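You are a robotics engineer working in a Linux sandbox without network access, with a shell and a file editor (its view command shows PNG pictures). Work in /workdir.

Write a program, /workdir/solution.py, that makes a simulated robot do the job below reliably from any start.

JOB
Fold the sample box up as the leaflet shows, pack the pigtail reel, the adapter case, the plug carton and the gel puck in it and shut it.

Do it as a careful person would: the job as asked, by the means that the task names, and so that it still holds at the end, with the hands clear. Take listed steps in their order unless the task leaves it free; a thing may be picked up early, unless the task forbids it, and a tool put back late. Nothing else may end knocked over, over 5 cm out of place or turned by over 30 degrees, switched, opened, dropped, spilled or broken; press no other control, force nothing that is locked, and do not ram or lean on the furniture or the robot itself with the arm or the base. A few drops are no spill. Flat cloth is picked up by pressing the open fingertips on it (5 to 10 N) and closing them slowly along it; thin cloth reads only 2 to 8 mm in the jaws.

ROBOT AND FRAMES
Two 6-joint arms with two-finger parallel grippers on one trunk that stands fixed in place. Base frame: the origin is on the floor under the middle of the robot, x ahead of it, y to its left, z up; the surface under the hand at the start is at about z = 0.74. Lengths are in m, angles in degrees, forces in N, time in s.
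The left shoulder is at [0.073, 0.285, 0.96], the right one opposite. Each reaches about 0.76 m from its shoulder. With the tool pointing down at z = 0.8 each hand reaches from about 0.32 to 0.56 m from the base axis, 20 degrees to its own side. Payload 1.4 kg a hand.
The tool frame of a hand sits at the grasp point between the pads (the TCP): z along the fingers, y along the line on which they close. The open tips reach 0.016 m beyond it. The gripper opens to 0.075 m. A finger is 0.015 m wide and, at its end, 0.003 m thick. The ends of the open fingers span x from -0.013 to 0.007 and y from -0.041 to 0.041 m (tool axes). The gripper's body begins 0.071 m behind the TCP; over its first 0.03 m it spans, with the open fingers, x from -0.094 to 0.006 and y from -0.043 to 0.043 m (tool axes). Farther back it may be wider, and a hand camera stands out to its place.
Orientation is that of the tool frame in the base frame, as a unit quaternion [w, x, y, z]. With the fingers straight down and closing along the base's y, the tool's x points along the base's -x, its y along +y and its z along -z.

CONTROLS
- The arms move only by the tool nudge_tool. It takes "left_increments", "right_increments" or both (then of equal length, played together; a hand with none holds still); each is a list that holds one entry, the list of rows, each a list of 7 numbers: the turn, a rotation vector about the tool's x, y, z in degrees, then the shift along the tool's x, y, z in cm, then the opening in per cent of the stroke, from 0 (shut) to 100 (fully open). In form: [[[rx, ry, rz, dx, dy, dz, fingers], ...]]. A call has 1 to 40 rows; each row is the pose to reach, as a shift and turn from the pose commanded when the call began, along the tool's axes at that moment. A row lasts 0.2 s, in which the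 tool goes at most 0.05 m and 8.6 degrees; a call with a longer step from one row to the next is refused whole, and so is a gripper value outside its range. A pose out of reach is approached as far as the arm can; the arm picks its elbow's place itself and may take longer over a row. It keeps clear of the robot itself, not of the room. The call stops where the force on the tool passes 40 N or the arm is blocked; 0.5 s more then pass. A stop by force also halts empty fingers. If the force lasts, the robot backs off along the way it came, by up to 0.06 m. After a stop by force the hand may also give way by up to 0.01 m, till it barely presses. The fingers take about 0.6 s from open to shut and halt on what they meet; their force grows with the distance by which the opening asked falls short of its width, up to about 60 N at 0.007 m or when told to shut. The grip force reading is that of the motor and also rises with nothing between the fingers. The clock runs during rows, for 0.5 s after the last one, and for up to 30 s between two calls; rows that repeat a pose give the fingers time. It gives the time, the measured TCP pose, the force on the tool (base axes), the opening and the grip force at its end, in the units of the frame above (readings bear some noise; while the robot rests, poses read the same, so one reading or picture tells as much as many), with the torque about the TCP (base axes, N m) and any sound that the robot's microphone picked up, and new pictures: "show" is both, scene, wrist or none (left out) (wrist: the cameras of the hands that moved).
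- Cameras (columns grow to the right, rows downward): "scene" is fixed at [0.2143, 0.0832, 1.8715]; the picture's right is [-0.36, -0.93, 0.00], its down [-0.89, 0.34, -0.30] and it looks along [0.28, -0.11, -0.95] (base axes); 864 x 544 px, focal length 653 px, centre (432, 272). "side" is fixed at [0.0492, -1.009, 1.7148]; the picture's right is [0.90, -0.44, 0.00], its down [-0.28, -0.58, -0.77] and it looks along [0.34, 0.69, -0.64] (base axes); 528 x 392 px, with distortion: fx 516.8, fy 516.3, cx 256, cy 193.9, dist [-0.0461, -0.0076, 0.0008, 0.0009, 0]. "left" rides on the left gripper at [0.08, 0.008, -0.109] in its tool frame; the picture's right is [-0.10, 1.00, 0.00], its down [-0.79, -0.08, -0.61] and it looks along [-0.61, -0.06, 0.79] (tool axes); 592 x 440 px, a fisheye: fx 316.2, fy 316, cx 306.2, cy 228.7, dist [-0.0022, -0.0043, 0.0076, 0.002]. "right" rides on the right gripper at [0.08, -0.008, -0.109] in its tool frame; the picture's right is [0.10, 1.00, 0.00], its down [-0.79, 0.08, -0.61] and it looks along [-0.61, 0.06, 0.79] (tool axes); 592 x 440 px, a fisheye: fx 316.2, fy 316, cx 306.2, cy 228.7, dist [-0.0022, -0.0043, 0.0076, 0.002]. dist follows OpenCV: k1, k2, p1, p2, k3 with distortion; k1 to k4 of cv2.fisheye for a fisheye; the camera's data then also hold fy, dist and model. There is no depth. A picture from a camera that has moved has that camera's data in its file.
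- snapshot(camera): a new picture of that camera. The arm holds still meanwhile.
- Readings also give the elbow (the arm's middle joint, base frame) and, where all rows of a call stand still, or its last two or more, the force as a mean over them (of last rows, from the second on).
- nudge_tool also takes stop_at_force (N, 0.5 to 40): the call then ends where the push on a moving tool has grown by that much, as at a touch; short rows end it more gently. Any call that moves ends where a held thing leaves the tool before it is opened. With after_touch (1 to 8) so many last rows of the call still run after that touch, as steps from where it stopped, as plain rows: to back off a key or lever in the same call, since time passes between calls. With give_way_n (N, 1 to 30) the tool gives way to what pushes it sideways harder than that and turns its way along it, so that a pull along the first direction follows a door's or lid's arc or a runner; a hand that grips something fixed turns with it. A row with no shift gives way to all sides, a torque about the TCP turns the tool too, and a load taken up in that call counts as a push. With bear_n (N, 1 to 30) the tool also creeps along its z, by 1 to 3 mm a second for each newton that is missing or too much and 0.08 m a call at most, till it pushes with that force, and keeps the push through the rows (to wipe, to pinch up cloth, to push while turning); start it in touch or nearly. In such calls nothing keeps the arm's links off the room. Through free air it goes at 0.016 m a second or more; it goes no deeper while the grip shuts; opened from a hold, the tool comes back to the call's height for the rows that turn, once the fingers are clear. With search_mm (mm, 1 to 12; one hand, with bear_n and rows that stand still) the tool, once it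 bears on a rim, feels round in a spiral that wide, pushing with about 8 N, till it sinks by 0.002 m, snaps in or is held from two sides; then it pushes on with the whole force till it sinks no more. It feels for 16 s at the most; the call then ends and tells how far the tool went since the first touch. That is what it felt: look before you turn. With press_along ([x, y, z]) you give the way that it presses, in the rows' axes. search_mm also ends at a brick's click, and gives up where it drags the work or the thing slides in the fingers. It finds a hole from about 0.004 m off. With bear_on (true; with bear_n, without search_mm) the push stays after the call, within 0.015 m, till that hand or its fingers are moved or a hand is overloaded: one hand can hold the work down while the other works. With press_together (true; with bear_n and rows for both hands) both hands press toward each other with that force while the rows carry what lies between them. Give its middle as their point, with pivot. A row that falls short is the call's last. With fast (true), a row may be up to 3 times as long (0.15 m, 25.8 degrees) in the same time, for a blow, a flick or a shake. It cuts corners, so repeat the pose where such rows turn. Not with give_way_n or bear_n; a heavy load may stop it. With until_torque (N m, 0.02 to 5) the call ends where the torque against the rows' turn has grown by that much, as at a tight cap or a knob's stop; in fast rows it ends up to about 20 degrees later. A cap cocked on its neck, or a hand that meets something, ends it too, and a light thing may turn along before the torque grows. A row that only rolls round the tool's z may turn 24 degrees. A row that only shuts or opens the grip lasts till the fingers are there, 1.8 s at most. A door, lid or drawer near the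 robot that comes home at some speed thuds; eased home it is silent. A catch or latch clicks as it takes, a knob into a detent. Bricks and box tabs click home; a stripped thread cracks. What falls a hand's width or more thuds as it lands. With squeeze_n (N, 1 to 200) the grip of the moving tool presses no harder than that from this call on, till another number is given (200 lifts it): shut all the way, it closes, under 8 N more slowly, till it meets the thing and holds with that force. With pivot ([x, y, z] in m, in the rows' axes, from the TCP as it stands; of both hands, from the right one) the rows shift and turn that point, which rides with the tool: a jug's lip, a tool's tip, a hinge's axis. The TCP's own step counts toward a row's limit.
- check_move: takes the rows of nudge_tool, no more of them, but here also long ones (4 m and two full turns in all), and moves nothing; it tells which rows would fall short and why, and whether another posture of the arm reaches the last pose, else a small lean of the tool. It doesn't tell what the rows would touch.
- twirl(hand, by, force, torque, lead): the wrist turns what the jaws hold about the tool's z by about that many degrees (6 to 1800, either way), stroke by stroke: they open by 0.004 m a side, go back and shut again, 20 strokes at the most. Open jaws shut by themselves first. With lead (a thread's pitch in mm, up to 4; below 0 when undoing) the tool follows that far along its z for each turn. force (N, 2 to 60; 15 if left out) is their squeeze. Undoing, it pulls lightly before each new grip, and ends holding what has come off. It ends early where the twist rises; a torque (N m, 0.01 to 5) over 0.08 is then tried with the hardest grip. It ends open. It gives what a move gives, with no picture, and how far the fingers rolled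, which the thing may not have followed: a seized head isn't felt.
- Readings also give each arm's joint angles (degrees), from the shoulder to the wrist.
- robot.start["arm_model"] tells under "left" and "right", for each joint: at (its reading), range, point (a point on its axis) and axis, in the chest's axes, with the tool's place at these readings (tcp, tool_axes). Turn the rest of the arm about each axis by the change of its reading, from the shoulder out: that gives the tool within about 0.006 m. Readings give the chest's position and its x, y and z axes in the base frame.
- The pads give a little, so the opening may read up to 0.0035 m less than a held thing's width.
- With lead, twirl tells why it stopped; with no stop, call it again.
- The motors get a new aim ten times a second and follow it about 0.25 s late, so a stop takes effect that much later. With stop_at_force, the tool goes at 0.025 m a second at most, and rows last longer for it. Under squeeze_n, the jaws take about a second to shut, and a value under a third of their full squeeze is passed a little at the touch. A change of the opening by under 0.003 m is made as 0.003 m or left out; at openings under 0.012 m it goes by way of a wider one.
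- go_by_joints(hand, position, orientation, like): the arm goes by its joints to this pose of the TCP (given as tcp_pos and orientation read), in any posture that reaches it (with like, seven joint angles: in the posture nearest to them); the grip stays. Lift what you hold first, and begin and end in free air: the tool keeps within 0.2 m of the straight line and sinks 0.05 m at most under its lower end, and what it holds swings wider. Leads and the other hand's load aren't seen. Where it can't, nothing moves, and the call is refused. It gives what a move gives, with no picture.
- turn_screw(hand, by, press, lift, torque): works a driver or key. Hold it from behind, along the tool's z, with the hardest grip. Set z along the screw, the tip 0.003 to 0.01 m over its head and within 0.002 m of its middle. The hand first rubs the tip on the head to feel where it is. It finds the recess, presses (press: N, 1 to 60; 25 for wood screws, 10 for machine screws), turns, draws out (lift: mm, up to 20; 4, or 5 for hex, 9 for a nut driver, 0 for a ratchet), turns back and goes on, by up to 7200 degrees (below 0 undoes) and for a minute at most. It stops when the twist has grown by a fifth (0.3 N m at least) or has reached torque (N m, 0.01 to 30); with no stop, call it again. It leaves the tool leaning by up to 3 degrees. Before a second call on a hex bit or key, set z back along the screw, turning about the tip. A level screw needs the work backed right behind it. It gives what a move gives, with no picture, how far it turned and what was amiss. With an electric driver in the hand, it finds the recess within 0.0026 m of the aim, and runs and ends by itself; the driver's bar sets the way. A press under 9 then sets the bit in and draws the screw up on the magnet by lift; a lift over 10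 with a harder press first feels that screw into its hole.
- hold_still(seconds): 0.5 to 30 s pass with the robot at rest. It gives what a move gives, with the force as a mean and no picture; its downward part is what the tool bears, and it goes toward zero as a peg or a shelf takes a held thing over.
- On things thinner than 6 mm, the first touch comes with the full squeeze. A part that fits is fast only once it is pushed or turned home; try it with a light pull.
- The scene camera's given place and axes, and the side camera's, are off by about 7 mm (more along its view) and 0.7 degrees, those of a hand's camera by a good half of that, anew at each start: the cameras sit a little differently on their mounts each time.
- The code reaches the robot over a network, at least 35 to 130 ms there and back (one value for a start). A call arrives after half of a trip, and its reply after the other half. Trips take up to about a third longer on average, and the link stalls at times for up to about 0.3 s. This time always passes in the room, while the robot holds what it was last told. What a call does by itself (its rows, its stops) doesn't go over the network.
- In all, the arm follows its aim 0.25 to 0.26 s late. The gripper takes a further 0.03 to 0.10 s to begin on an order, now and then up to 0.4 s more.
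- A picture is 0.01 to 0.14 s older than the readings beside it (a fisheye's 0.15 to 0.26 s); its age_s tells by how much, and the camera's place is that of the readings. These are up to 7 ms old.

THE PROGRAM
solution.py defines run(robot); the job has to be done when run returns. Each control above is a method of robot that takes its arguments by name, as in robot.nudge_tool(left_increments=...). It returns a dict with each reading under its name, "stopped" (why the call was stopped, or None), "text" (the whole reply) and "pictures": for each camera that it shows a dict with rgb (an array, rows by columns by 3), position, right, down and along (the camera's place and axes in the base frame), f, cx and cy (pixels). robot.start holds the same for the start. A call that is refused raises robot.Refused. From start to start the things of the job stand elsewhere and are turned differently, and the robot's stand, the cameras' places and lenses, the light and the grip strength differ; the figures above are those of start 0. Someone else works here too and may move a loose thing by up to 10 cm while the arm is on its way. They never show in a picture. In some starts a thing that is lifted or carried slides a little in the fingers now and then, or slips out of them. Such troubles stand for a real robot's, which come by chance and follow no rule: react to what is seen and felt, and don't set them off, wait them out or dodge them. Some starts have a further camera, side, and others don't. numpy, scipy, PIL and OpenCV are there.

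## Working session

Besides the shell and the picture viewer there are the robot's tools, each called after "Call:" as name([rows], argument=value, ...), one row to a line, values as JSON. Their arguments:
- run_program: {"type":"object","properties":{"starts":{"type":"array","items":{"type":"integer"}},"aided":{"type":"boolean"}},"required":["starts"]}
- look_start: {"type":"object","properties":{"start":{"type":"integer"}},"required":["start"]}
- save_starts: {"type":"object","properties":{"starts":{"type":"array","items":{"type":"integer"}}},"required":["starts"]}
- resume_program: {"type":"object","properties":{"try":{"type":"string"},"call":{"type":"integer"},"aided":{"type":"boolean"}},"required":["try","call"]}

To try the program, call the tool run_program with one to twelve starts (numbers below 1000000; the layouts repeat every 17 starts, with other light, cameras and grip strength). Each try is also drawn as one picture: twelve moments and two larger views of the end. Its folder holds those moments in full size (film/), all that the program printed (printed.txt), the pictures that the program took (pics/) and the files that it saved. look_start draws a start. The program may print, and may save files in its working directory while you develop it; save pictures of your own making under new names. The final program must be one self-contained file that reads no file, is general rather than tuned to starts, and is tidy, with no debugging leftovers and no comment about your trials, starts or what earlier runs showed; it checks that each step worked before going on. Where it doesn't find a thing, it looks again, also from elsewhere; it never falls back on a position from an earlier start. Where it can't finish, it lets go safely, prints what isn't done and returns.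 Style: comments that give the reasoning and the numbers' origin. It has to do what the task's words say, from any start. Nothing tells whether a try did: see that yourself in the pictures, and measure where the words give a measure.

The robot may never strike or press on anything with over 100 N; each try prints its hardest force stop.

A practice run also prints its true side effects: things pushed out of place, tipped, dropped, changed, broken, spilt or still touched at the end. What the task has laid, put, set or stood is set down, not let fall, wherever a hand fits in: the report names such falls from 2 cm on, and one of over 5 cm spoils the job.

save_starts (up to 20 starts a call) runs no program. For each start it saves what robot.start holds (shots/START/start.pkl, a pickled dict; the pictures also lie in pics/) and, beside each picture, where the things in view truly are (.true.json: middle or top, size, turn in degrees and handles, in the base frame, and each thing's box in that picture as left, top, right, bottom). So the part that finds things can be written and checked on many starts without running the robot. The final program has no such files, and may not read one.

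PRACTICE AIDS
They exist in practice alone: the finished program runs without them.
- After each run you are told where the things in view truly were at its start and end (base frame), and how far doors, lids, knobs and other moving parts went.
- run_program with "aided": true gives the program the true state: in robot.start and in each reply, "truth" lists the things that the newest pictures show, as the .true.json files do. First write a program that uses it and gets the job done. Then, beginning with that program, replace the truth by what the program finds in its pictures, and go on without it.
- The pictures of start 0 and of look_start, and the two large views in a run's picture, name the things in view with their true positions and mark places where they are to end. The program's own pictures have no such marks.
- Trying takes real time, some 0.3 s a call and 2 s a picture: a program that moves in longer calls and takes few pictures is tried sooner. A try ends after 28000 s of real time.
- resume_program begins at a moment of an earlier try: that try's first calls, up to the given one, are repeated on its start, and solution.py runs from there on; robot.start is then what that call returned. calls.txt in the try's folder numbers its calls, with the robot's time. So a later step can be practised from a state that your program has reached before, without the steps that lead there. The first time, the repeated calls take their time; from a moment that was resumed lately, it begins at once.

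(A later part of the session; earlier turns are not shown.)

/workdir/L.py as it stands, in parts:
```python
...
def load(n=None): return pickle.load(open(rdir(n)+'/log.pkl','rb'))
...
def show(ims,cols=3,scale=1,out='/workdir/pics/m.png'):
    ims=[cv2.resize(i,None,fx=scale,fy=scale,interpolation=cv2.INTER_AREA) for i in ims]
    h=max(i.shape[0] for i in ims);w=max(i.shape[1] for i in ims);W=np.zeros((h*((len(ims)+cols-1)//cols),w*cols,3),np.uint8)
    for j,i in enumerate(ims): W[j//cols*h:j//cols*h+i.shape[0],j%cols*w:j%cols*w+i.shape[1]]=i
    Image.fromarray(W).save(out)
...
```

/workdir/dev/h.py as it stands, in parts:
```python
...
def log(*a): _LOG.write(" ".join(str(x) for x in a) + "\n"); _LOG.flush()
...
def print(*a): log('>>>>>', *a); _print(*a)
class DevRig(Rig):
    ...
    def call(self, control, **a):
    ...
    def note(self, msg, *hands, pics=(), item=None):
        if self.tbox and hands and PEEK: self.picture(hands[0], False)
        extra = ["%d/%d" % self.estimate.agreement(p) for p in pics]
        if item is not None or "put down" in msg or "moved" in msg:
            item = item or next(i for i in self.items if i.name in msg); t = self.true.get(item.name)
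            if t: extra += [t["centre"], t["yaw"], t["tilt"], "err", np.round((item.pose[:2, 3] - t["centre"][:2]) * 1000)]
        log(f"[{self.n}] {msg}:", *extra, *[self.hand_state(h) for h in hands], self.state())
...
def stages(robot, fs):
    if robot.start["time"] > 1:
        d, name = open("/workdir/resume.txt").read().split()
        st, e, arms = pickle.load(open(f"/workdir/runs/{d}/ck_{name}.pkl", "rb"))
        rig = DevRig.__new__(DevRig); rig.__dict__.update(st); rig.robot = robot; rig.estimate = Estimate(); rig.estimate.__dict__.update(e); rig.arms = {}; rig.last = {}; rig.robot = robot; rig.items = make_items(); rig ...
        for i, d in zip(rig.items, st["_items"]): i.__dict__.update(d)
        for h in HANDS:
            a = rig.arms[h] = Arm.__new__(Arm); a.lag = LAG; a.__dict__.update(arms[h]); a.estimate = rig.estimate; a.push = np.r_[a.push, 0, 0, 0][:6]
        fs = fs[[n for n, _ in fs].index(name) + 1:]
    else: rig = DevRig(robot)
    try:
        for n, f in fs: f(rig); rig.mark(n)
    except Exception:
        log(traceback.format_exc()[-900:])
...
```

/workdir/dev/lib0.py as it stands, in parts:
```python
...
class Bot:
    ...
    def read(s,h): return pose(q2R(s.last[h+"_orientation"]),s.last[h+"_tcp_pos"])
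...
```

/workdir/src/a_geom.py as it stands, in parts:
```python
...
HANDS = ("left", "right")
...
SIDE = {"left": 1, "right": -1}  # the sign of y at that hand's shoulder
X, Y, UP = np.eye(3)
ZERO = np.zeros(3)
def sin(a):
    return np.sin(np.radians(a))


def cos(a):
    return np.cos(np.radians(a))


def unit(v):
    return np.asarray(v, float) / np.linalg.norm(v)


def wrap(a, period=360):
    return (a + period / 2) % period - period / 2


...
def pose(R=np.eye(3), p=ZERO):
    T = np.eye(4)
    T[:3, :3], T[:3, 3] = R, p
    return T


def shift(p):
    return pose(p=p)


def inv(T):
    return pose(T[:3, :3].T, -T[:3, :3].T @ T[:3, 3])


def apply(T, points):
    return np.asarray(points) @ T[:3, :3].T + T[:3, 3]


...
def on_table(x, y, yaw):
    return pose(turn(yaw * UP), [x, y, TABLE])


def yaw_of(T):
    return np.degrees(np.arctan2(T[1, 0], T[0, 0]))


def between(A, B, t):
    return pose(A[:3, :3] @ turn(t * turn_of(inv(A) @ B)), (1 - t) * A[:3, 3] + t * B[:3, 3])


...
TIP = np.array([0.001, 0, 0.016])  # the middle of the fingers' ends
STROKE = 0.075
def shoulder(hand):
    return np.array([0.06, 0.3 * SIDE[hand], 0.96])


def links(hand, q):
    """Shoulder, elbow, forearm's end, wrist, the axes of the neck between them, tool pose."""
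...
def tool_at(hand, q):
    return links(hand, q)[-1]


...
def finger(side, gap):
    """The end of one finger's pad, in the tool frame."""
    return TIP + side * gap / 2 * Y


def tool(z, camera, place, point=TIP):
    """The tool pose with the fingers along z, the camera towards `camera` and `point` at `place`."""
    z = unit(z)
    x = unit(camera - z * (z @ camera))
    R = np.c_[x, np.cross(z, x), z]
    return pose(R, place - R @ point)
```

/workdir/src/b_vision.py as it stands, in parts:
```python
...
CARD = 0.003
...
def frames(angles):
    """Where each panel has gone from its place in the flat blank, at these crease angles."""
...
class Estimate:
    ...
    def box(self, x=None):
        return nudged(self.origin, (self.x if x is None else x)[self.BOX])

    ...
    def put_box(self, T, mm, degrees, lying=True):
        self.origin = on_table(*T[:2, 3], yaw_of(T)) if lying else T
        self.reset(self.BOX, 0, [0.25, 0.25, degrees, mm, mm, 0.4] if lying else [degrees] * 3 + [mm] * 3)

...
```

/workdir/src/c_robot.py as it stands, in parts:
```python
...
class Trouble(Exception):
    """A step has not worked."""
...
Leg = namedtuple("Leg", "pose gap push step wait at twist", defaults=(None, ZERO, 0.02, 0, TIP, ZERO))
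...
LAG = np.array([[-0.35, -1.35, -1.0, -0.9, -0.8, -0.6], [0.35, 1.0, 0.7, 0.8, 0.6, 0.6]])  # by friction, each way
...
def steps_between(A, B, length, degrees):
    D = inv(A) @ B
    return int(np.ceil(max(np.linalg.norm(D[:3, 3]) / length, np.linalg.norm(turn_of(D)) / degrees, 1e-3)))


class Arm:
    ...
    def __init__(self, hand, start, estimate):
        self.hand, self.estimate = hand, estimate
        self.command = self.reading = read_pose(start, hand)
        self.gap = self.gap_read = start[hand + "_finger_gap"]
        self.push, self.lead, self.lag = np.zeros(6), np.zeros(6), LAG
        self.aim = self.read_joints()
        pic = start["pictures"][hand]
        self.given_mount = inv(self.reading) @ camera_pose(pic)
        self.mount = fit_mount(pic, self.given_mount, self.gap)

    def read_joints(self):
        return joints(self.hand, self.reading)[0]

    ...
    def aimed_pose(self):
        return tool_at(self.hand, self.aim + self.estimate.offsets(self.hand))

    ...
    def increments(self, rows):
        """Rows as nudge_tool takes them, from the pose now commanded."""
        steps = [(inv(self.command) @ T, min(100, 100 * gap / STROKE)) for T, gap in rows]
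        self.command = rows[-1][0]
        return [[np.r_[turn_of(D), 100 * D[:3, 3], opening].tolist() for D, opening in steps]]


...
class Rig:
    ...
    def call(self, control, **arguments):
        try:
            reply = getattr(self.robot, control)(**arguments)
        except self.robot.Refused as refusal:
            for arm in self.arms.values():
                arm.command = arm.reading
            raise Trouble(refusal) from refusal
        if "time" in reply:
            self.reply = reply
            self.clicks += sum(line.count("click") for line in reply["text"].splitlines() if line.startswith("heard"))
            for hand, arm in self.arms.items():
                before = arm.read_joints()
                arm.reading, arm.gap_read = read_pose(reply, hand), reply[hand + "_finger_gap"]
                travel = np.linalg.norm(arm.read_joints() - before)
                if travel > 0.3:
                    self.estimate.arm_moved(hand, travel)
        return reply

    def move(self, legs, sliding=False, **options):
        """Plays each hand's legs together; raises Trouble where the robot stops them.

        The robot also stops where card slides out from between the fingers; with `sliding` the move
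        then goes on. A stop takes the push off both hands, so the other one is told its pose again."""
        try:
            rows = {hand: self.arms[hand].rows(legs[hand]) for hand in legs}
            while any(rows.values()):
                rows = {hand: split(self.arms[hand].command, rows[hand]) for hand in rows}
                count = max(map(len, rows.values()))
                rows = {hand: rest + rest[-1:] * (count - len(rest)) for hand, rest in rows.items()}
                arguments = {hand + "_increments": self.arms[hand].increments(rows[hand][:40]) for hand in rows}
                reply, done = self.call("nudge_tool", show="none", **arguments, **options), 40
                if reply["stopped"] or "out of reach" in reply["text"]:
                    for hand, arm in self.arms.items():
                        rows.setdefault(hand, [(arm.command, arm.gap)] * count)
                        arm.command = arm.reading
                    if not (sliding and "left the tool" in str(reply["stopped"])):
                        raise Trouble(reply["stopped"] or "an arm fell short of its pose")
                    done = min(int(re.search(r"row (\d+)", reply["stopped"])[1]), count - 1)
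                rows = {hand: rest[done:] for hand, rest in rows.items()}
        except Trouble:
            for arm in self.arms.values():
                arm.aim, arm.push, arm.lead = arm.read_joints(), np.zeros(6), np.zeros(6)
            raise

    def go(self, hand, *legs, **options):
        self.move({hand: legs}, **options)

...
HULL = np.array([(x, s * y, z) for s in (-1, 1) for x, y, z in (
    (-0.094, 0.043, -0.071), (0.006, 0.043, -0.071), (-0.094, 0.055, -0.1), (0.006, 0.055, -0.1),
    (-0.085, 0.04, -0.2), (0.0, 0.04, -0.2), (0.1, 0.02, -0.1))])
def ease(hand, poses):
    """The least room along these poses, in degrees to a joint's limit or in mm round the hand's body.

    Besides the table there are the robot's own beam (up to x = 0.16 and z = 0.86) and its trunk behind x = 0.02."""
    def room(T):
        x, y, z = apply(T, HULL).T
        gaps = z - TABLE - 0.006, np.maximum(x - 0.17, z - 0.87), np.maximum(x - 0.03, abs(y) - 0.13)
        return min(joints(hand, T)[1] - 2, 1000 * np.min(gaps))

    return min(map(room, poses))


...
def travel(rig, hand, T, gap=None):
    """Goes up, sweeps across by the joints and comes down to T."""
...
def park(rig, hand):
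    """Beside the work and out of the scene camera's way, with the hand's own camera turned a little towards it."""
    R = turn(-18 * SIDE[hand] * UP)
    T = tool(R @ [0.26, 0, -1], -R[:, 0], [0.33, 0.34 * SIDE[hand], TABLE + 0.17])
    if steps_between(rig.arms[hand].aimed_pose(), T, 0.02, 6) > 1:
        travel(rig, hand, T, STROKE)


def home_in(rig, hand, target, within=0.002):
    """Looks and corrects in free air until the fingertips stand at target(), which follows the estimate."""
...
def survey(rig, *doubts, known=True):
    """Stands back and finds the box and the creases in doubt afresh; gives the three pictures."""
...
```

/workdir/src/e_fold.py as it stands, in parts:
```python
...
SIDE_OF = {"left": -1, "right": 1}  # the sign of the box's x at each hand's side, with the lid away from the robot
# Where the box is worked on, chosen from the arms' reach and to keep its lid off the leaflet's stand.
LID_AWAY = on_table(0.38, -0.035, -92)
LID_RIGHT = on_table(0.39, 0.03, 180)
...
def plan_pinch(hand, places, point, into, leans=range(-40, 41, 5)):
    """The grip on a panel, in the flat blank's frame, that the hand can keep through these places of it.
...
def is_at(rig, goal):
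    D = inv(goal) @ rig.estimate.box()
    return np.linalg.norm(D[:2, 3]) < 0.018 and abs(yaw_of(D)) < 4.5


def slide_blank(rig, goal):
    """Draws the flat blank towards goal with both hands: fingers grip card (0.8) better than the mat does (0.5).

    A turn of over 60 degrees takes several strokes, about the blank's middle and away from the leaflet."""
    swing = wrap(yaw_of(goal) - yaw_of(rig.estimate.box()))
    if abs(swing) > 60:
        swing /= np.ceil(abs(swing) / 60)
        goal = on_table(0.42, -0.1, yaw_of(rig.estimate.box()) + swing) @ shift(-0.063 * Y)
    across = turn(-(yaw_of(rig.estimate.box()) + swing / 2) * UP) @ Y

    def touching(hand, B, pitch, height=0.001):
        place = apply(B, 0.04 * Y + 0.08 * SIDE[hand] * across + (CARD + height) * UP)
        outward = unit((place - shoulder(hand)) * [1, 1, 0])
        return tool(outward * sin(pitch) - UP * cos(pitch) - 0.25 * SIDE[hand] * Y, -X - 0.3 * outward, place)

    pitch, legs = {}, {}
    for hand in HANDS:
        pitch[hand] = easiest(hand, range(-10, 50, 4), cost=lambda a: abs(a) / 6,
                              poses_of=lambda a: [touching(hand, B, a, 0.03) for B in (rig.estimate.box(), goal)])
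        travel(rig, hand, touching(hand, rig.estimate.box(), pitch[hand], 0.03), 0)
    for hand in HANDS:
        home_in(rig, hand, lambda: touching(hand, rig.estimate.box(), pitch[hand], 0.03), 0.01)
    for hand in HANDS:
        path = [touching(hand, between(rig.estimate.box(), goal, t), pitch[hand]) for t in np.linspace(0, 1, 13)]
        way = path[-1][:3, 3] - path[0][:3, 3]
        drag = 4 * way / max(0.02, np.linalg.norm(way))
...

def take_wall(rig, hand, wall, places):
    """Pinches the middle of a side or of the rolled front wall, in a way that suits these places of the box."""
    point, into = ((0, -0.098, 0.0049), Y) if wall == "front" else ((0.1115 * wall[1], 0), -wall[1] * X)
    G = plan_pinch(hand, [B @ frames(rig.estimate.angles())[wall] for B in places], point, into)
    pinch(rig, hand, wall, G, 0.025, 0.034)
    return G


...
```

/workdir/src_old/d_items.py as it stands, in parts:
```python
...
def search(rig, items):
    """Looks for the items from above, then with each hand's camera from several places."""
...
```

```bash
cd /workdir; for s in 0 1 3; do echo "## $s"; grep -E "survey|look" runs/061_start$s/log.txt | sed -n '3,14p' | sed -E 's/miss\[[^]]*\]\[[^]]*\] g[0-9./]+ F\[[^]]*\] //' | cut -c1-130; done; ./lgf 50 66 2; ./lgf 280 338 2 | grep -v " look " 
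```

```text
## 0
[77] look left 137/4 l tip[ 35 111  26] box 0.453 -0.206 0 y54 t0 e[ 3 -2  0]-1 
[79] look right 113/0 r tip[-40 -33  33] box 0.453 -0.206 0 y54 t0 e[ 0 -4  0]-1 
[86] survey: 255/10 254/8 245/6 box 0.444 -0.169 1 y33 t0 e[ 1 -3 -1]-0 
[90] look left 159/4 l tip[ 17 121  28] box 0.444 -0.169 1 y33 t0 e[ 1 -3 -1]-0 
[92] look right 128/1 r tip[-17 -42  31] box 0.444 -0.169 1 y33 t0 e[ 0 -4 -1]-0 
[99] survey: 283/3 278/2 269/2 box 0.439 -0.162 1 y22 t0 e[ 1 -4 -1]-0 
[103] look left 163/3 l tip[ -9 122  28] box 0.439 -0.162 1 y22 t0 e[ 1 -4 -1]-0 
[105] look right 133/1 r tip[ 10 -43  29] box 0.439 -0.162 1 y22 t0 e[ 0 -4 -1]-1 
[112] survey: 294/9 275/2 275/2 box 0.435 -0.159 1 y10 t0 e[ 0 -5 -1]-1 
[116] look left 166/2 l tip[-24 119  28] box 0.435 -0.159 1 y10 t0 e[ 0 -5 -1]-1 
[118] look right 151/1 r tip[ 24 -40  28] box 0.435 -0.159 1 y10 t0 e[ 0 -5 -1]-1 
[125] survey: 293/7 246/0 260/2 box 0.428 -0.156 1 y-1 t0 e[ 0 -4 -1]-1 
## 1
[66] look left 159/0 l tip[-78  50  29] box 0.436 -0.007 0 y-73 t0 e[10 -1  0]-1 
[68] look right 125/1 r tip[80 28 26] box 0.436 -0.007 0 y-73 t0 e[10 -1  0]-1 
[75] survey: 291/5 198/0 210/1 box 0.381 -0.034 1 y-84 t0 e[ 9 -1 -1]0 
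[79] look left 154/2 l tip[-80  42  31] box 0.381 -0.034 1 y-84 t0 e[ 9 -1 -1]0 
[81] look right 126/1 r tip[83 38 30] box 0.381 -0.034 1 y-84 t0 e[ 9 -1 -1]0 
[88] survey: 290/3 193/1 216/1 box 0.380 -0.034 1 y-84 t0 e[10 -2 -1]0 
[92] look left 156/1 l tip[-79  43  31] box 0.380 -0.034 1 y-84 t0 e[10 -2 -1]0 
[94] look right 127/1 r tip[83 38 29] box 0.380 -0.034 1 y-84 t0 e[10 -2 -1]0 
[101] survey: 290/2 195/0 210/0 box 0.380 -0.034 1 y-84 t0 e[ 9 -2 -1]-0 
[105] look left 155/0 l tip[-79  42  32] box 0.380 -0.034 1 y-84 t0 e[ 9 -2 -1]-0 
[107] look right 125/2 r tip[83 37 29] box 0.380 -0.034 1 y-84 t0 e[ 9 -2 -1]-0 
[114] survey: 292/3 188/0 214/1 box 0.380 -0.034 1 y-84 t0 e[ 9 -2 -1]-0 
## 3
[54] look left 129/2 l tip[-71  21  35] box 0.437 -0.002 0 y-111 t0 e[-1  4  0]1 
[56] look right 135/2 r tip[76 48 25] box 0.437 -0.002 0 y-111 t0 e[2 7 0]1 
[59] look right 149/1 r tip[76 53 33] box 0.437 -0.002 0 y-111 t0 e[2 8 0]1 
[66] survey: 237/1 141/1 184/1 box 0.387 -0.030 1 y-102 t0 e[ 2  7 -1]1 
[70] look left 125/3 l tip[-77  28  33] box 0.387 -0.030 1 y-102 t0 e[ 2  6 -1]1 
[72] look right 139/3 r tip[83 47 29] box 0.387 -0.030 1 y-102 t0 e[ 2  7 -1]1 
[79] survey: 236/3 141/0 186/1 box 0.386 -0.031 1 y-101 t0 e[ 2  7 -1]1 
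[83] look left 127/1 l tip[-78  29  34] box 0.386 -0.031 1 y-101 t0 e[ 2  7 -1]1 
[85] look right 139/1 r tip[84 47 28] box 0.386 -0.031 1 y-101 t0 e[ 2  7 -1]1 
[92] survey: 237/3 143/0 181/1 box 0.385 -0.031 1 y-101 t0 e[ 3  7 -1]1 
[96] look left 127/2 l tip[-77  27  32] box 0.385 -0.031 1 y-101 t0 e[ 3  6 -1]1 
[98] look right 140/1 r tip[81 45 29] box 0.385 -0.031 1 y-101 t0 e[ 3  7 -1]1 
[60] !! stopped in row 10 (left hand): the held thing left the tool; the commanded pose is now the measured one ['stopped in row 10 (left hand): the held thing left the tool; the c
>>>>> While clearing the table: stopped in row 10 (left hand): the held thing left the tool; the commanded pose is now the measured one.
[288] !! None ["left hand out of reach, approached as far as the arm can: row 1 (row 1: the arm would meet the robot's body; short by 0.004 m and 0.0 degrees)"]
>>>>> While folding the ears in: an arm fell short of its pose.
[302] survey: 267/10 181/1 115/1 e[ 5 10  0]2 E-+=81/82
[315] pinched: r tip[133 -17  -1] miss[ 36 -17 -22][ -2 -11   1] g0.0/40 F[4 1 7] e[ 5  6 -1]3 
>>>>> While folding the ears in: the right hand hasn't got the card.
[324] survey: 268/9 181/3 107/1 e[ 5 11 -1]2 E++=9/11
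[337] pinched: r tip[142 -18  -1] miss[ 45 -18 -22][ -2 -13   1] g0.0/44 F[ 5  0 10] e[ 5  8 -1]2 
>>>>> While folding the ears in: the right hand hasn't got the card.
```

```bash
cd /workdir && python3 - <<'EOF'
p='src/e_fold.py'; s=open(p).read()
a=s.index("    for hand in HANDS:\n        path = [touching(hand, between("); b=s.index("def take_wall")
s=s[:a]+'''    start, drag = rig.estimate.box(), dict.fromkeys(HANDS, ZERO)
    rig.move({hand: [Leg(touching(hand, start, pitch[hand]), step=0.012),
                     Leg(touching(hand, start, pitch[hand]), push=-10 * UP, wait=1)] for hand in HANDS})
    # The mat's friction isn't known, so each hand adds to its pull by how far it trails: 0.2 N a millimetre.
    for t in np.r_[np.linspace(0, 1, 1 + steps_between(start, goal, 0.025, 10))[1:], [1] * 4]:
        aims = {hand: touching(hand, between(start, goal, t), pitch[hand]) for hand in HANDS}
        rig.move({hand: [Leg(aims[hand], push=drag[hand] - 10 * UP, wait=1)] for hand in HANDS})
        lags = {hand: (apply(aims[hand], TIP) - apply(rig.arms[hand].pose(), TIP)) * [1, 1, 0] for hand in HANDS}
        rig.note(f"slide {t:.2f}", *HANDS)
        if t == 1 and max(map(np.linalg.norm, lags.values())) < 0.004:
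            break
        for hand in HANDS:
            drag[hand] = drag[hand] + 200 * lags[hand]
            drag[hand] *= min(1, 8 / np.linalg.norm(drag[hand]))
    rig.move({hand: [Leg(aims[hand], push=-6 * UP), Leg(aims[hand]), Leg(shift(0.05 * UP) @ aims[hand])] for hand in HANDS})
    rig.estimate.put_box(goal, 12, 4)


'''+s[b:]
s=s.replace("    pitch, legs = {}, {}\n","    pitch = {}\n")
open(p,'w').write(s)
EOF
cat > dev/g1.py <<'EOF'
def test(rig):
    for _ in range(2): slide_blank(rig, LID_AWAY); survey(rig)
    arm = rig.arms["left"]; rig.note("before", "left")
    T = shift([0.01, 0.02, 0.01]) @ arm.command
    r = rig.call("go_by_joints", hand="left", position=T[:3, 3].tolist(), orientation=np.roll(Rotation.from_matrix(T[:3, :3]).as_quat(), 1).tolist())
    log(T[:3, 3], arm.reading[:3, 3], r["time"]); arm.command = T
    rig.go("left", Leg(shift(0.03 * UP) @ arm.aimed_pose())); rig.note("after", "left")
def run(robot): stages(robot, [("clear_table", None), ("t", test)])
EOF
./mk g1; echo "061_start0 clear_table" > resume.txt
python3 - <<'EOF'
exec(open('/workdir/L.py').read())
ims=[pickle.load(open(f,'rb'))[0]['rgb'] for f in sorted(glob.glob('/workdir/runs/061_start2/p28[0-9].pkl'))]
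print(len(ims)); show(ims[-2:],2,0.8)
EOF
grep -E "^\[28[0-9]" runs/061_start2/log.txt | cut -c1-150
```

```text
3
[281] look left 224/4 l tip[-70  78  70] miss[2 4 6][1 0 0] g29.9/0 F[ 1  0 -1] box 0.372 -0.045 0 y-95 t0 e[ 4 10  0]1 E--=-10/-9 E-+=81/83
[284] look left 115/2 l tip[-104 -100   58] miss[ 2  0 -4][-1  0  0] g49.9/0 F[0 1 1] box 0.372 -0.045 0 y-95 t0 e[3 9 0]2 
[287] look left 112/2 l tip[-101 -102   56] miss[2 1 1][0 0 0] g49.9/0 F[1 1 0] box 0.372 -0.045 0 y-95 t0 e[3 9 0]2 
[288] !! None ["left hand out of reach, approached as far as the arm can: row 1 (row 1: the arm would meet the robot's body; short by 0.004 m and 0.0 
```

Call:
resume_program(try="061_start0", call=73, aided=true)

```text
start 0: the program ran to its end; ended at 172 s after 67 calls; force stops 0; side effects: none; picture: runs/062_start0/film.png
truly, at the start (base frame, m): sample box middle [0.453, -0.206, 0.741], turned 54.0 degrees; pigtail reel middle [0.546, 0.096, 0.75], turned 29.0 degrees; sample box inside top [0.451, -0.205, 0.743], turned 54.0 degrees; adapter case middle [0.531, -0.444, 0.75], turned -168.0 degrees; plug carton middle [0.378, 0.171, 0.749], turned 158.0 degrees; gel puck middle [0.674, -0.26, 0.749], turned -117.0 degrees; sample box lid flap middle [0.225, -0.039, 0.741], turned to 0.0 degrees (shut 90.0, open 0.0); sample box right lid wing middle [0.356, -0.006, 0.741], turned to 0.0 degrees (shut 90.0, open 0.0); sample box lid middle [0.297, -0.092, 0.741], turned to -0.0 degrees (shut 90.0, open 0.0); sample box left back ear middle [0.306, -0.239, 0.741], turned to 0.0 degrees (shut 90.0, open 0.0); sample box left side middle [0.385, -0.298, 0.741], turned to 0.0 degrees (shut 90.0, open 0.0); sample box left lid wing middle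 [0.233, -0.174, 0.741], turned to 0.0 degrees (shut 90.0, open 0.0); sample box back wall middle [0.373, -0.147, 0.741], turned to -0.0 degrees (shut 90.0, open 0.0); sample box right back ear middle [0.441, -0.056, 0.741], turned to 0.0 degrees (shut 90.0, open 0.0); sample box left front ear middle [0.467, -0.358, 0.741], turned to -0.0 degrees (shut 90.0, open 0.0); sample box front wall middle [0.533, -0.265, 0.741], turned to -0.0 degrees (shut 90.0, open 0.0)
truly, at the end (base frame, m): sample box middle [0.443, -0.164, 0.742], turned 15.0 degrees; pigtail reel middle [0.452, 0.429, 0.75], turned 50.0 degrees; sample box inside top [0.443, -0.163, 0.743], turned 15.0 degrees; adapter case middle [0.354, -0.423, 0.75], turned -180.0 degrees; plug carton middle [0.352, 0.428, 0.749], turned -180.0 degrees; gel puck middle [0.456, -0.444, 0.749], turned -119.0 degrees; sample box left front ear middle [0.359, -0.292, 0.742], turned to 0.0 degrees (shut 90.0, open 0.0); sample box left side middle [0.333, -0.193, 0.742], turned to 0.1 degrees (shut 90.0, open 0.0); sample box wall top middle [0.475, -0.285, 0.742], turned to -0.0 degrees (shut 90.0, open 0.0); sample box inner wall middle [0.481, -0.31, 0.742], turned to -0.0 degrees (shut 90.0, open 0.0); sample box front wall middle [0.468, -0.26, 0.742], turned to 0.0 degrees (shut 90.0, open 0.0); sample box left back ear middle [0.308, -0.098, 0.742], turned to 0.0 degrees (shut 90.0, open 0.0); sample box lid flap middle [0.371, 0.109, 0.742], turned to 0.0 degrees (shut 90.0, open 0.0); sample box right front ear middle [0.579, -0.233, 0.742], turned to 0.0 degrees (shut 90.0, open 0.0); sample box back wall middle [0.418, -0.068, 0.742], turned to -0.0 degrees (shut 90.0, open 0.0); sample box right side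 middle [0.553, -0.135, 0.742], turned to 0.1 degrees (shut 90.0, open 0.0)
truly, parts that move: sample box lid flap turns from 90 (shut) to 0 (open) degrees: 0 at the start, 0 to 0 on the way, 0 at the end; sample box right lid wing turns from 90 (shut) to 0 (open) degrees: 0 at the start, 0 to 0.1 on the way, 0.1 at the end; sample box lid turns from 90 (shut) to 0 (open) degrees: -0 at the start, -0 to 0.1 on the way, 0 at the end; sample box left back ear turns from 90 (shut) to 0 (open) degrees: 0 at the start, 0 to 0 on the way, 0 at the end; sample box left side turns from 90 (shut) to 0 (open) degrees: 0 at the start, 0 to 0.1 on the way, 0.1 at the end; sample box left lid wing turns from 90 (shut) to 0 (open) degrees: 0 at the start, 0 to 0.1 on the way, 0.1 at the end; sample box back wall turns from 90 (shut) to 0 (open) degrees: -0 at the start, -0 to -0 on the way, -0 at the end; sample box right back ear turns from 90 (shut) to 0 (open) degrees: 0 at the start, 0 to 0.1 on the way, 0.1 at the end
```

```bash
cd /workdir && grep -v " look " $(ls -d runs/*|tail -1)/log.txt | sed -E 's/ g[0-9./]+//g; s/tip\[[^]]*\] //g' | cut -c1-170
```

```text
[82] slide 0.20: l miss[-19   1  -1][ 0  3 -1] F[-4 -3  8] r miss[ -3 -16  -1][-3  0  0] F[ 0 -3  8] box 0.453 -0.206 0 y54 t0 e[ 0 -4  0]-1 
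[84] slide 0.40: l miss[-8  7 -1][2 2 0] F[-4  0  9] r miss[  2 -11  -1][-3 -1  0] F[ 1 -5  6] box 0.451 -0.191 0 y48 t0 e[  2 -19   0]5 
[86] slide 0.60: l miss[ 1  8 -2][2 1 0] F[-4  4 11] r miss[ 1 -2 -1][-1  0  0] F[ 2 -5  8] box 0.449 -0.180 1 y41 t0 e[  4 -30  -1]12 
[88] slide 0.80: l miss[ 3  7 -1][2 0 0] F[-4  6 11] r miss[-3  3 -1][0 0 0] F[ 1 -4  6] box 0.448 -0.174 0 y35 t0 e[  5 -36   0]18 
[90] slide 1.00: l miss[ 6  1 -1][ 1 -1  0] F[-4  7 10] r miss[-4  3 -1][0 0 0] F[ 1 -5  7] box 0.448 -0.171 0 y29 t0 e[  5 -39   0]24 
[92] slide 1.00: l miss[6 1 0][ 1 -1  0] F[-3  7 10] r miss[-3  2 -1][0 0 0] F[ 0 -5  8] box 0.448 -0.171 0 y29 t0 e[  5 -39   0]24 
[94] slide 1.00: l miss[6 1 0][1 0 0] F[-1  6 11] r miss[-2  2 -1][0 0 0] F[-1 -4  8] box 0.448 -0.171 0 y29 t0 e[  5 -39   0]24 
[96] slide 1.00: l miss[5 1 0][1 0 0] F[-1  6 11] r miss[-2  2 -1][0 0 0] F[-1 -4  7] box 0.448 -0.171 0 y29 t0 e[  5 -39   0]24 
[98] slide 1.00: l miss[4 1 0][1 0 0] F[ 0  5 11] r miss[-2  2 -1][0 0 0] F[-2 -4  8] box 0.448 -0.171 0 y29 t0 e[  5 -39   0]24 
[105] survey: 274/5 269/4 260/2 box 0.448 -0.171 1 y29 t0 e[ 2 -4 -1]-1 
[114] slide 0.25: l miss[-12  -1  -2][0 2 0] F[-3  0  9] r miss[ 11 -13  -1][-2 -3 -1] F[ 3 -2  9] box 0.448 -0.171 0 y29 t0 e[ 1 -4  0]-1 
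[116] slide 0.50: l miss[-17   2  -2][ 1  3 -1] F[-6  1 10] r miss[ 12 -11  -1][-2 -3  0] F[ 4 -4  6] box 0.446 -0.168 0 y27 t0 e[ 3 -7  0]1 
[118] slide 0.75: l miss[-2  7 -1][1 2 0] F[-6  3 10] r miss[-4  2 -1][0 0 0] F[ 5 -4  9] box 0.443 -0.162 0 y20 t0 e[  6 -13   0]8 
[120] slide 1.00: l miss[ 2  7 -1][1 1 0] F[-7  5 12] r miss[-7  1 -1][0 1 0] F[ 5 -4  9] box 0.441 -0.163 0 y16 t0 e[  8 -12   0]12 
[122] slide 1.00: l miss[ 1  6 -1][1 1 0] F[-7  6  9] r miss[-7  2 -1][0 1 0] F[ 3 -4  8] box 0.441 -0.163 0 y16 t0 e[  8 -12   0]12 
[124] slide 1.00: l miss[ 1  6 -1][1 1 0] F[-5  5 10] r miss[-5  1 -1][0 0 0] F[ 1 -4  8] box 0.441 -0.163 0 y16 t0 e[  8 -12   0]12 
[126] slide 1.00: l miss[ 6  2 -1][0 0 0] F[-5  6 10] r miss[-4  1 -1][0 0 0] F[ 0 -3  7] box 0.443 -0.164 1 y15 t0 e[  6 -11  -1]13 
[128] slide 1.00: l miss[ 6  1 -1][0 0 0] F[-4  7 11] r miss[-4  1 -1][0 0 0] F[-1 -3  7] box 0.443 -0.164 0 y15 t0 e[  6 -11   0]13 
[135] survey: 298/4 286/4 275/4 box 0.443 -0.164 1 y15 t0 e[ 0 -5 -1]-1 
[136] before: l miss[ 2 -1  4][ 0 -1  0] F[1 1 0] box 0.443 -0.164 1 y15 t0 e[ 0 -5 -1]-1 
[0.331 0.364 0.937] [0.33  0.361 0.935] 169.8
[139] after: l miss[4 3 3][ 0 -2  0] F[-1  0  0] box 0.443 -0.164 1 y15 t0 e[ 0 -5 -1]-1 
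=== mark t call 140 t=172
```

View /workdir/pics/m.png

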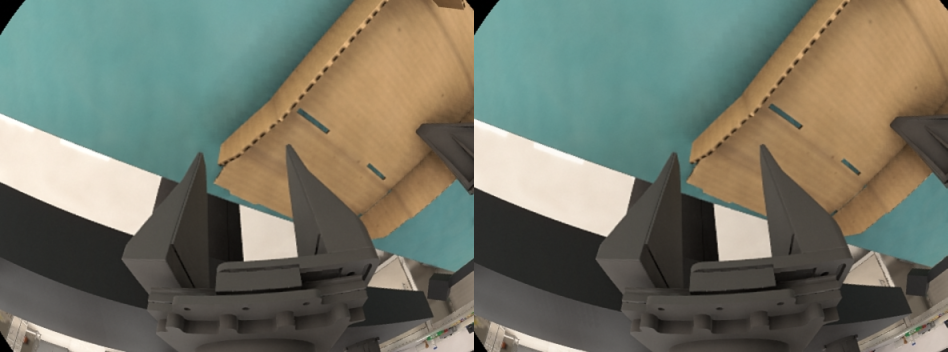

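```bash
cd /workdir && python3 - <<'EOF'
p='src/e_fold.py'; s=open(p).read()
a=s.index("def slide_blank"); b=s.index("def take_wall")
s=s[:a]+'''# The middles of the ears and wings: a push on so small a panel meets the mat's friction right under the finger.
SPOTS = [np.array([s * x, y, CARD]) for s in (-1, 1) for x, y in ((0.113, -0.098), (0.113, 0.096), (0.103, 0.2))]


def slide_blank(rig, goal):
    """Draws the flat blank towards goal with both hands: fingers grip card (0.8) better than the mat does (0.5).

    A turn of over 60 degrees takes several strokes, about the blank's middle and away from the leaflet."""
    def touching(hand, hold, B, height=0.001):
        spot, pitch = hold
        place = apply(B, spot + height * UP)
        outward = unit((place - shoulder(hand)) * [1, 1, 0])
        return tool(outward * sin(pitch) - UP * cos(pitch) - 0.25 * SIDE[hand] * Y, -X - 0.3 * outward, place)

    def merit(hand, hold):
        return min(12, ease(hand, [touching(hand, hold, B, h) for B in ends for h in (0, 0.03)])) - abs(hold[1]) / 6

    def worth(pair):
        """The hands need 0.14 m beside each other."""
        apart = min((B[:3, :3] @ (pair["left"][0] - pair["right"][0]))[1] for B in ends)
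        return min(merit(hand, pair[hand]) for hand in HANDS) + 10 * apart - 1000 * max(0, 0.14 - apart)

    swing = wrap(yaw_of(goal) - yaw_of(rig.estimate.box()))
    if abs(swing) > 60:
        swing /= np.ceil(abs(swing) / 60)
        goal = on_table(0.42, -0.1, yaw_of(rig.estimate.box()) + swing) @ shift(-0.063 * Y)
    ends = rig.estimate.box(), goal
    lefts, rights = ([max(((spot, pitch) for pitch in range(-10, 50, 4)), key=lambda hold: merit(hand, hold))
                      for spot in SPOTS] for hand in HANDS)
    holds = max(({"left": left, "right": right} for left in lefts for right in rights), key=worth)
    for hand in HANDS:
        travel(rig, hand, touching(hand, holds[hand], rig.estimate.box(), 0.025), 0)
    for hand in HANDS:
        home_in(rig, hand, lambda: touching(hand, holds[hand], rig.estimate.box(), 0.025), 0.005)
    start, drag = rig.estimate.box(), dict.fromkeys(HANDS, ZERO)
    aims = {hand: touching(hand, holds[hand], start) for hand in HANDS}
    rig.move({hand: [Leg(T, step=0.012), Leg(T, push=-10 * UP, wait=1)] for hand, T in aims.items()})
    # The mat's friction isn't known, so each hand adds to its pull by how far it trails: 0.2 N a millimetre.
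    for t in np.r_[np.linspace(0, 1, 1 + steps_between(start, goal, 0.025, 10))[1:], [1] * 3]:
        aims = {hand: touching(hand, holds[hand], between(start, goal, t)) for hand in HANDS}
        rig.move({hand: [Leg(T, push=drag[hand] - 10 * UP, wait=1)] for hand, T in aims.items()})
        lags = {hand: (apply(T, TIP) - apply(rig.arms[hand].pose(), TIP)) * [1, 1, 0] for hand, T in aims.items()}
        if t == 1 and max(map(np.linalg.norm, lags.values())) < 0.005:
            break
        for hand in HANDS:
            drag[hand] = drag[hand] + 200 * lags[hand]
            drag[hand] *= min(1, 7 / np.linalg.norm(drag[hand]))
    rig.note("slid", *HANDS)
    rig.move({hand: [Leg(T, push=-6 * UP), Leg(T), Leg(shift(0.05 * UP) @ T)] for hand, T in aims.items()})
    rig.estimate.put_box(goal, 12, 4)


'''+s[b:]
open(p,'w').write(s)
EOF
cat > t.py <<'EOF'
exec(open('L.py').read())
p,E,true,tbox=pickle.load(open('runs/061_start2/p287.pkl','rb'))
T=tool_at('left',p['joints']); print(T, p['joints']); print(apply(T,HULL).round(3)); print(links('left',p['joints'])[:4])
for x in (0.36,0.38,0.39,0.40,0.41,0.42):
  out=[]
  for hand in HANDS:
    s=SIDE_OF[hand]; B=on_table(x,-0.035,-92)
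    for end in (1,-1):
        ear=("ear",s,end); A={("side",s):85}
        places=[B@frames({**A,ear:a})[ear] for a in np.linspace(40 if end<0 else -5,140,6)]
        try:
            G=plan_pinch(hand,places,(0.1135*s,0.103*end),-s*X,range(-20,21,5)); out.append((round(ease(hand,[P@G for P in places])),round(np.degrees(np.arcsin(G[1,2])))))
        except Trouble: out.append(None)
    side=("side",s); places=[B@frames({side:a})[side] for a in (35,90,132)]
    try: G=plan_pinch(hand,places,(0.1135*s,0.103),-s*X); out.append(('S',round(ease(hand,[P@G for P in places])),round(np.degrees(np.arcsin(G[1,2])))))
    except Trouble: out.append(None)
  print(x,out)
EOF
python3 t.py
```

```text
[[ 0.828  0.56   0.032  0.274]
 [ 0.558 -0.818 -0.14   0.053]
 [-0.052  0.134 -0.99   0.82 ]
 [ 0.     0.     0.     1.   ]] [ 55.302  15.808 125.41   31.12   86.941 -90.321]
[[ 0.17   0.046  0.89 ]
 [ 0.252  0.101  0.884]
 [ 0.162  0.059  0.917]
 [ 0.245  0.115  0.912]
 [ 0.175  0.066  1.017]
 [ 0.245  0.114  1.013]
 [ 0.342  0.139  0.911]
 [ 0.218 -0.025  0.901]
 [ 0.3    0.031  0.896]
 [ 0.223 -0.031  0.931]
 [ 0.306  0.025  0.926]
 [ 0.219  0.001  1.028]
 [ 0.29   0.048  1.024]
 [ 0.365  0.106  0.917]]
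(array([0.071, 0.284, 0.96 ]), array([0.112, 0.224, 1.214]), array([0.226, 0.06 , 1.061]), array([0.232, 0.052, 0.987]))
0.36 [(15, 0), (16, -15), ('S', 12, 35), (13, -5), (14, -20), ('S', 15, 20)]
0.38 [(11, 5), (12, 0), ('S', 12, 35), (12, -5), (12, 0), ('S', 17, 25)]
0.39 [(10, 5), (18, 0), ('S', 12, 35), (9, 0), (14, 0), ('S', 17, 25)]
0.4 [(7, 10), (26, 0), ('S', 9, 35), (8, 0), (23, 0), ('S', 16, 25)]
0.41 [(6, 10), (25, 0), ('S', 6, 40), (7, 0), (22, 0), ('S', 15, 30)]
0.42 [(6, 10), (23, 0), ('S', 6, 40), (4, 5), (21, 0), ('S', 15, 30)]
```

```bash
cd /workdir && python3 - <<'EOF'
p='src/e_fold.py'; s=open(p).read()
s=s.replace("LID_AWAY = on_table(0.38, -0.035, -92)","LID_AWAY = on_table(0.39, -0.035, -92)")
open(p,'w').write(s)
p='src/c_robot.py'; s=open(p).read()
a=s.index("                if reply[\"stopped\"] or \"out of reach\""); b=s.index("                rows = {hand: rest[done:]")
s=s[:a]+'''                if max(map(float, re.findall(r"short by ([\\d.]+) m", reply["text"])), default=0) > 0.008:
                    raise Trouble("an arm fell short of its pose")
                if reply["stopped"]:
                    for hand, arm in self.arms.items():
                        rows.setdefault(hand, [(arm.command, arm.gap)] * count)
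                        arm.command = arm.reading
                    if not (sliding and "left the tool" in reply["stopped"]):
                        raise Trouble(reply["stopped"])
                    done = min(int(re.search(r"row (\\d+)", reply["stopped"])[1]), count - 1)
'''+s[b:]
s=s.replace('''            for arm in self.arms.values():
                arm.command = arm.reading
            raise Trouble(refusal) from refusal''','''            raise Trouble(refusal) from refusal''')
s=s.replace('''        except Trouble:
            for arm in self.arms.values():
                arm.aim, arm.push, arm.lead = arm.read_joints(), np.zeros(6), np.zeros(6)
            raise
''','''        except Trouble:
            for arm in self.arms.values():
                arm.aim, arm.push, arm.lead = arm.read_joints(), np.zeros(6), np.zeros(6)
            raise

    def anchor(self, hand):
        """Rows count from the last command, which isn't known after one that fell short; this sets it anew."""
        arm = self.arms[hand]
        T = tool_at(hand, arm.aim + arm.lead)
        self.call("go_by_joints", hand=hand, position=T[:3, 3].tolist(),
                  orientation=np.roll(Rotation.from_matrix(T[:3, :3]).as_quat(), 1).tolist())
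        arm.command = T
''')
s=s.replace('''        steps = [(inv(self.command) @ T, min(100, 100 * gap / STROKE)) for T, gap in rows]
        self.command = rows[-1][0]
''','''        steps = [(inv(self.command) @ T, min(100, 100 * gap / STROKE)) for T, gap in rows]
''')
s=s.replace('''                reply, done = self.call("nudge_tool", show="none", **arguments, **options), 40
''','''                reply, done = self.call("nudge_tool", show="none", **arguments, **options), 40
                for hand in rows:
                    self.arms[hand].command = rows[hand][:40][-1][0]
                    self.arms[hand].adrift |= "out of reach" in reply["text"]
''')
s=s.replace("        arm.command = T\n","        arm.command, arm.adrift = T, False\n")
s=s.replace("        self.push, self.lead, self.lag = np.zeros(6), np.zeros(6), LAG\n","        self.push, self.lead, self.lag, self.adrift = np.zeros(6), np.zeros(6), LAG, False\n")
s=s.replace('''        travel(rig, hand, T, STROKE)
''','''        travel(rig, hand, T, STROKE)
    if rig.arms[hand].adrift:
        rig.anchor(hand)
''')
# the stop comes first, since it resets the commands
s=s.replace('''                if max(map(float, re.findall(r"short by ([\\d.]+) m", reply["text"])), default=0) > 0.008:
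                    raise Trouble("an arm fell short of its pose")
                if reply["stopped"]:''','''                if reply["stopped"]:''')
s=s.replace('''                rows = {hand: rest[done:]''','''                if max(map(float, re.findall(r"short by ([\\d.]+) m", reply["text"])), default=0) > 0.008:
                    raise Trouble("an arm fell short of its pose")
                rows = {hand: rest[done:]''')
open(p,'w').write(s)
p='dev/h.py'; s=open(p).read()
s=s.replace("a.lag = LAG;","a.lag = LAG; a.adrift = False;")
open(p,'w').write(s)
EOF
cat > dev/g1.py <<'EOF'
def test(rig):
    for _ in range(4):
        if not is_at(rig, LID_AWAY): slide_blank(rig, LID_AWAY); survey(rig)
    arm = rig.arms["left"]
    for cam in (X, -X, Y):
      for y in (0.05, 0.2, 0.34):
        out = []
        for z in (0.745, 0.78, 0.82, 0.86, 0.9):
            lo, hi = 0.1, 0.32
            for _ in range(6):
                x = (lo + hi) / 2; T = tool(-UP, cam + 0.01 * Y, np.array([x, y, z]))
                via = tool(-UP, cam + 0.01 * Y, np.array([0.36, y, z]))
                r = rig.robot.check_move(left_increments=arm.increments([(via, STROKE), (T, STROKE)]))["text"]
                if "robot's body" in r or "meet" in r: lo = x
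                else: hi = x
            out.append(round(hi, 3))
        log(cam, y, out)
    log(r[:300])
def run(robot): stages(robot, [("clear_table", None), ("t", test)])
EOF
./mk g1
```

```text
(no output)
```

Call:
resume_program(try="061_start0", call=73, aided=true)

```text
start 0: the program ran to its end; ended at 241 s after 365 calls; force stops 0; side effects: none; picture: runs/063_start0/film.png
truly, at the start (base frame, m): sample box middle [0.453, -0.206, 0.741], turned 54.0 degrees; pigtail reel middle [0.546, 0.096, 0.75], turned 29.0 degrees; sample box inside top [0.451, -0.205, 0.743], turned 54.0 degrees; adapter case middle [0.531, -0.444, 0.75], turned -168.0 degrees; plug carton middle [0.378, 0.171, 0.749], turned 158.0 degrees; gel puck middle [0.674, -0.26, 0.749], turned -117.0 degrees; sample box lid flap middle [0.225, -0.039, 0.741], turned to 0.0 degrees (shut 90.0, open 0.0); sample box right lid wing middle [0.356, -0.006, 0.741], turned to 0.0 degrees (shut 90.0, open 0.0); sample box lid middle [0.297, -0.092, 0.741], turned to -0.0 degrees (shut 90.0, open 0.0); sample box left back ear middle [0.306, -0.239, 0.741], turned to 0.0 degrees (shut 90.0, open 0.0); sample box left side middle [0.385, -0.298, 0.741], turned to 0.0 degrees (shut 90.0, open 0.0); sample box left lid wing middle [0.233, -0.174, 0.741], turned to 0.0 degrees (shut 90.0, open 0.0); sample box back wall middle [0.373, -0.147, 0.741], turned to -0.0 degrees (shut 90.0, open 0.0); sample box right back ear middle [0.441, -0.056, 0.741], turned to 0.0 degrees (shut 90.0, open 0.0); sample box left front ear middle [0.467, -0.358, 0.741], turned to -0.0 degrees (shut 90.0, open 0.0); sample box front wall middle [0.533, -0.265, 0.741], turned to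 -0.0 degrees (shut 90.0, open 0.0)
truly, at the end (base frame, m): sample box middle [0.386, -0.054, 0.742], turned -84.0 degrees; pigtail reel middle [0.452, 0.429, 0.75], turned 50.0 degrees; sample box inside top [0.388, -0.054, 0.743], turned -84.0 degrees; adapter case middle [0.354, -0.423, 0.75], turned -180.0 degrees; plug carton middle [0.352, 0.428, 0.749], turned -180.0 degrees; gel puck middle [0.456, -0.444, 0.749], turned -119.0 degrees; sample box right front ear middle [0.298, -0.179, 0.742], turned to 0.0 degrees (shut 90.0, open 0.0); sample box right side middle [0.399, -0.168, 0.742], turned to 0.0 degrees (shut 90.0, open 0.0); sample box right back ear middle [0.497, -0.156, 0.742], turned to 0.0 degrees (shut 90.0, open 0.0); sample box front wall middle [0.288, -0.065, 0.742], turned to -0.0 degrees (shut 90.0, open 0.0); sample box wall top middle [0.262, -0.068, 0.742], turned to 0.1 degrees (shut 90.0, open 0.0); sample box inner wall middle [0.237, -0.071, 0.742], turned to 0.0 degrees (shut 90.0, open 0.0); sample box left side middle [0.374, 0.059, 0.742], turned to -0.0 degrees (shut 90.0, open 0.0); sample box left front ear middle [0.272, 0.048, 0.742], turned to 0.1 degrees (shut 90.0, open 0.0); sample box left back ear middle [0.472, 0.07, 0.742], turned to -0.0 degrees (shut 90.0, open 0.0); sample box right lid wing middle [0.593, -0.135, 0.742], turned to 0.1 degrees (shut 90.0, open 0.0)
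truly, parts that move: sample box lid flap turns from 90 (shut) to 0 (open) degrees: 0 at the start, 0 to 0 on the way, 0 at the end; sample box right lid wing turns from 90 (shut) to 0 (open) degrees: 0 at the start, 0 to 0.1 on the way, 0.1 at the end; sample box lid turns from 90 (shut) to 0 (open) degrees: -0 at the start, -0 to -0 on the way, -0 at the end; sample box left back ear turns from 90 (shut) to 0 (open) degrees: 0 at the start, 0 to 0 on the way, -0 at the end; sample box left side turns from 90 (shut) to 0 (open) degrees: 0 at the start, 0 to 0 on the way, -0 at the end; sample box left lid wing turns from 90 (shut) to 0 (open) degrees: 0 at the start, 0 to 0.1 on the way, 0 at the end; sample box back wall turns from 90 (shut) to 0 (open) degrees: -0 at the start, -0 to -0 on the way, -0 at the end; sample box right back ear turns from 90 (shut) to 0 (open) degrees: 0 at the start, 0 to 0 on the way, 0 at the end
```

```bash
cd /workdir && grep -v " look " $(ls -d runs/*|tail -1)/log.txt | sed -E 's/ g[0-9./]+//g' | cut -c1-190
```

```text
[89] slid: l tip[241 108   3] miss[ 4 -1 -1][ 0 -1  0] F[-1  5  9] r tip[-128   67    2] miss[ 0 -3 -2][-1  0  0] F[-2 -4  7] box 0.433 -0.179 1 y13 t0 e[ 21 -30  -1]40 
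[96] survey: 285/4 284/5 277/1 box 0.433 -0.179 1 y13 t0 e[ 1 -3 -1]-1 
[116] slid: l tip[ 50 253   2] miss[ 1  4 -2][1 0 0] F[-4  0  9] r tip[ -55 -104    3] miss[-1  0 -1][0 0 0] F[ 4 -1  6] box 0.394 -0.153 1 y-29 t0 e[ 40 -30  -1]41 
[123] survey: 271/4 192/2 223/2 box 0.394 -0.153 1 y-29 t0 e[ 1 -3 -1]-1 
[140] slid: l tip[-28 233   3] miss[-4  1 -1][1 1 0] F[-7  0 11] r tip[   9 -137    3] miss[ 2 -3 -1][ 0 -1  0] F[ 5 -2  6] box 0.374 -0.137 1 y-54 t0 e[ 21 -19  -1]24 
[147] survey: 243/9 158/0 209/0 box 0.374 -0.137 1 y-54 t0 e[ 1 -3 -1]-1 
[160] slid: l tip[-112  216    2] miss[-1 -1 -2][0 0 0] F[-3 -6  9] r tip[-47 -73   3] miss[-1  0  0][1 0 0] F[2 0 4] box 0.386 -0.054 1 y-83 t0 e[-11 -86  -1]28 
[167] survey: 242/9 155/1 199/2 box 0.386 -0.054 1 y-84 t0 e[ 3 -4 -1]-0 
[1. 0. 0.] 0.05 [0.103, 0.103, 0.103, 0.103, 0.103]
[1. 0. 0.] 0.2 [0.103, 0.103, 0.103, 0.103, 0.103]
[1. 0. 0.] 0.34 [0.103, 0.103, 0.103, 0.103, 0.103]
[-1. -0. -0.] 0.05 [0.169, 0.169, 0.169, 0.145, 0.103]
[-1. -0. -0.] 0.2 [0.189, 0.169, 0.169, 0.169, 0.121]
[-1. -0. -0.] 0.34 [0.2, 0.186, 0.207, 0.2, 0.172]
[0. 1. 0.] 0.05 [0.227, 0.227, 0.213, 0.103, 0.103]
[0. 1. 0.] 0.2 [0.227, 0.227, 0.213, 0.138, 0.103]
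[0. 1. 0.] 0.34 [0.227, 0.227, 0.213, 0.189, 0.186]
every row is in reach
=== mark t call 168 t=241
```

```bash
cd /workdir && sed -i 's/np.maximum(x - 0.17, z - 0.87)/np.maximum(x - 0.175, z - 0.885)/; s/(up to x = 0.16 and z = 0.86) and its trunk behind x = 0.02/and trunk, with the margin that check_move keeps round them/' src/c_robot.py && ./mk && grep -n "0.885" src/c_robot.py
```

```text
208:        gaps = z - TABLE - 0.006, np.maximum(x - 0.175, z - 0.885), np.maximum(x - 0.03, abs(y) - 0.13)
```

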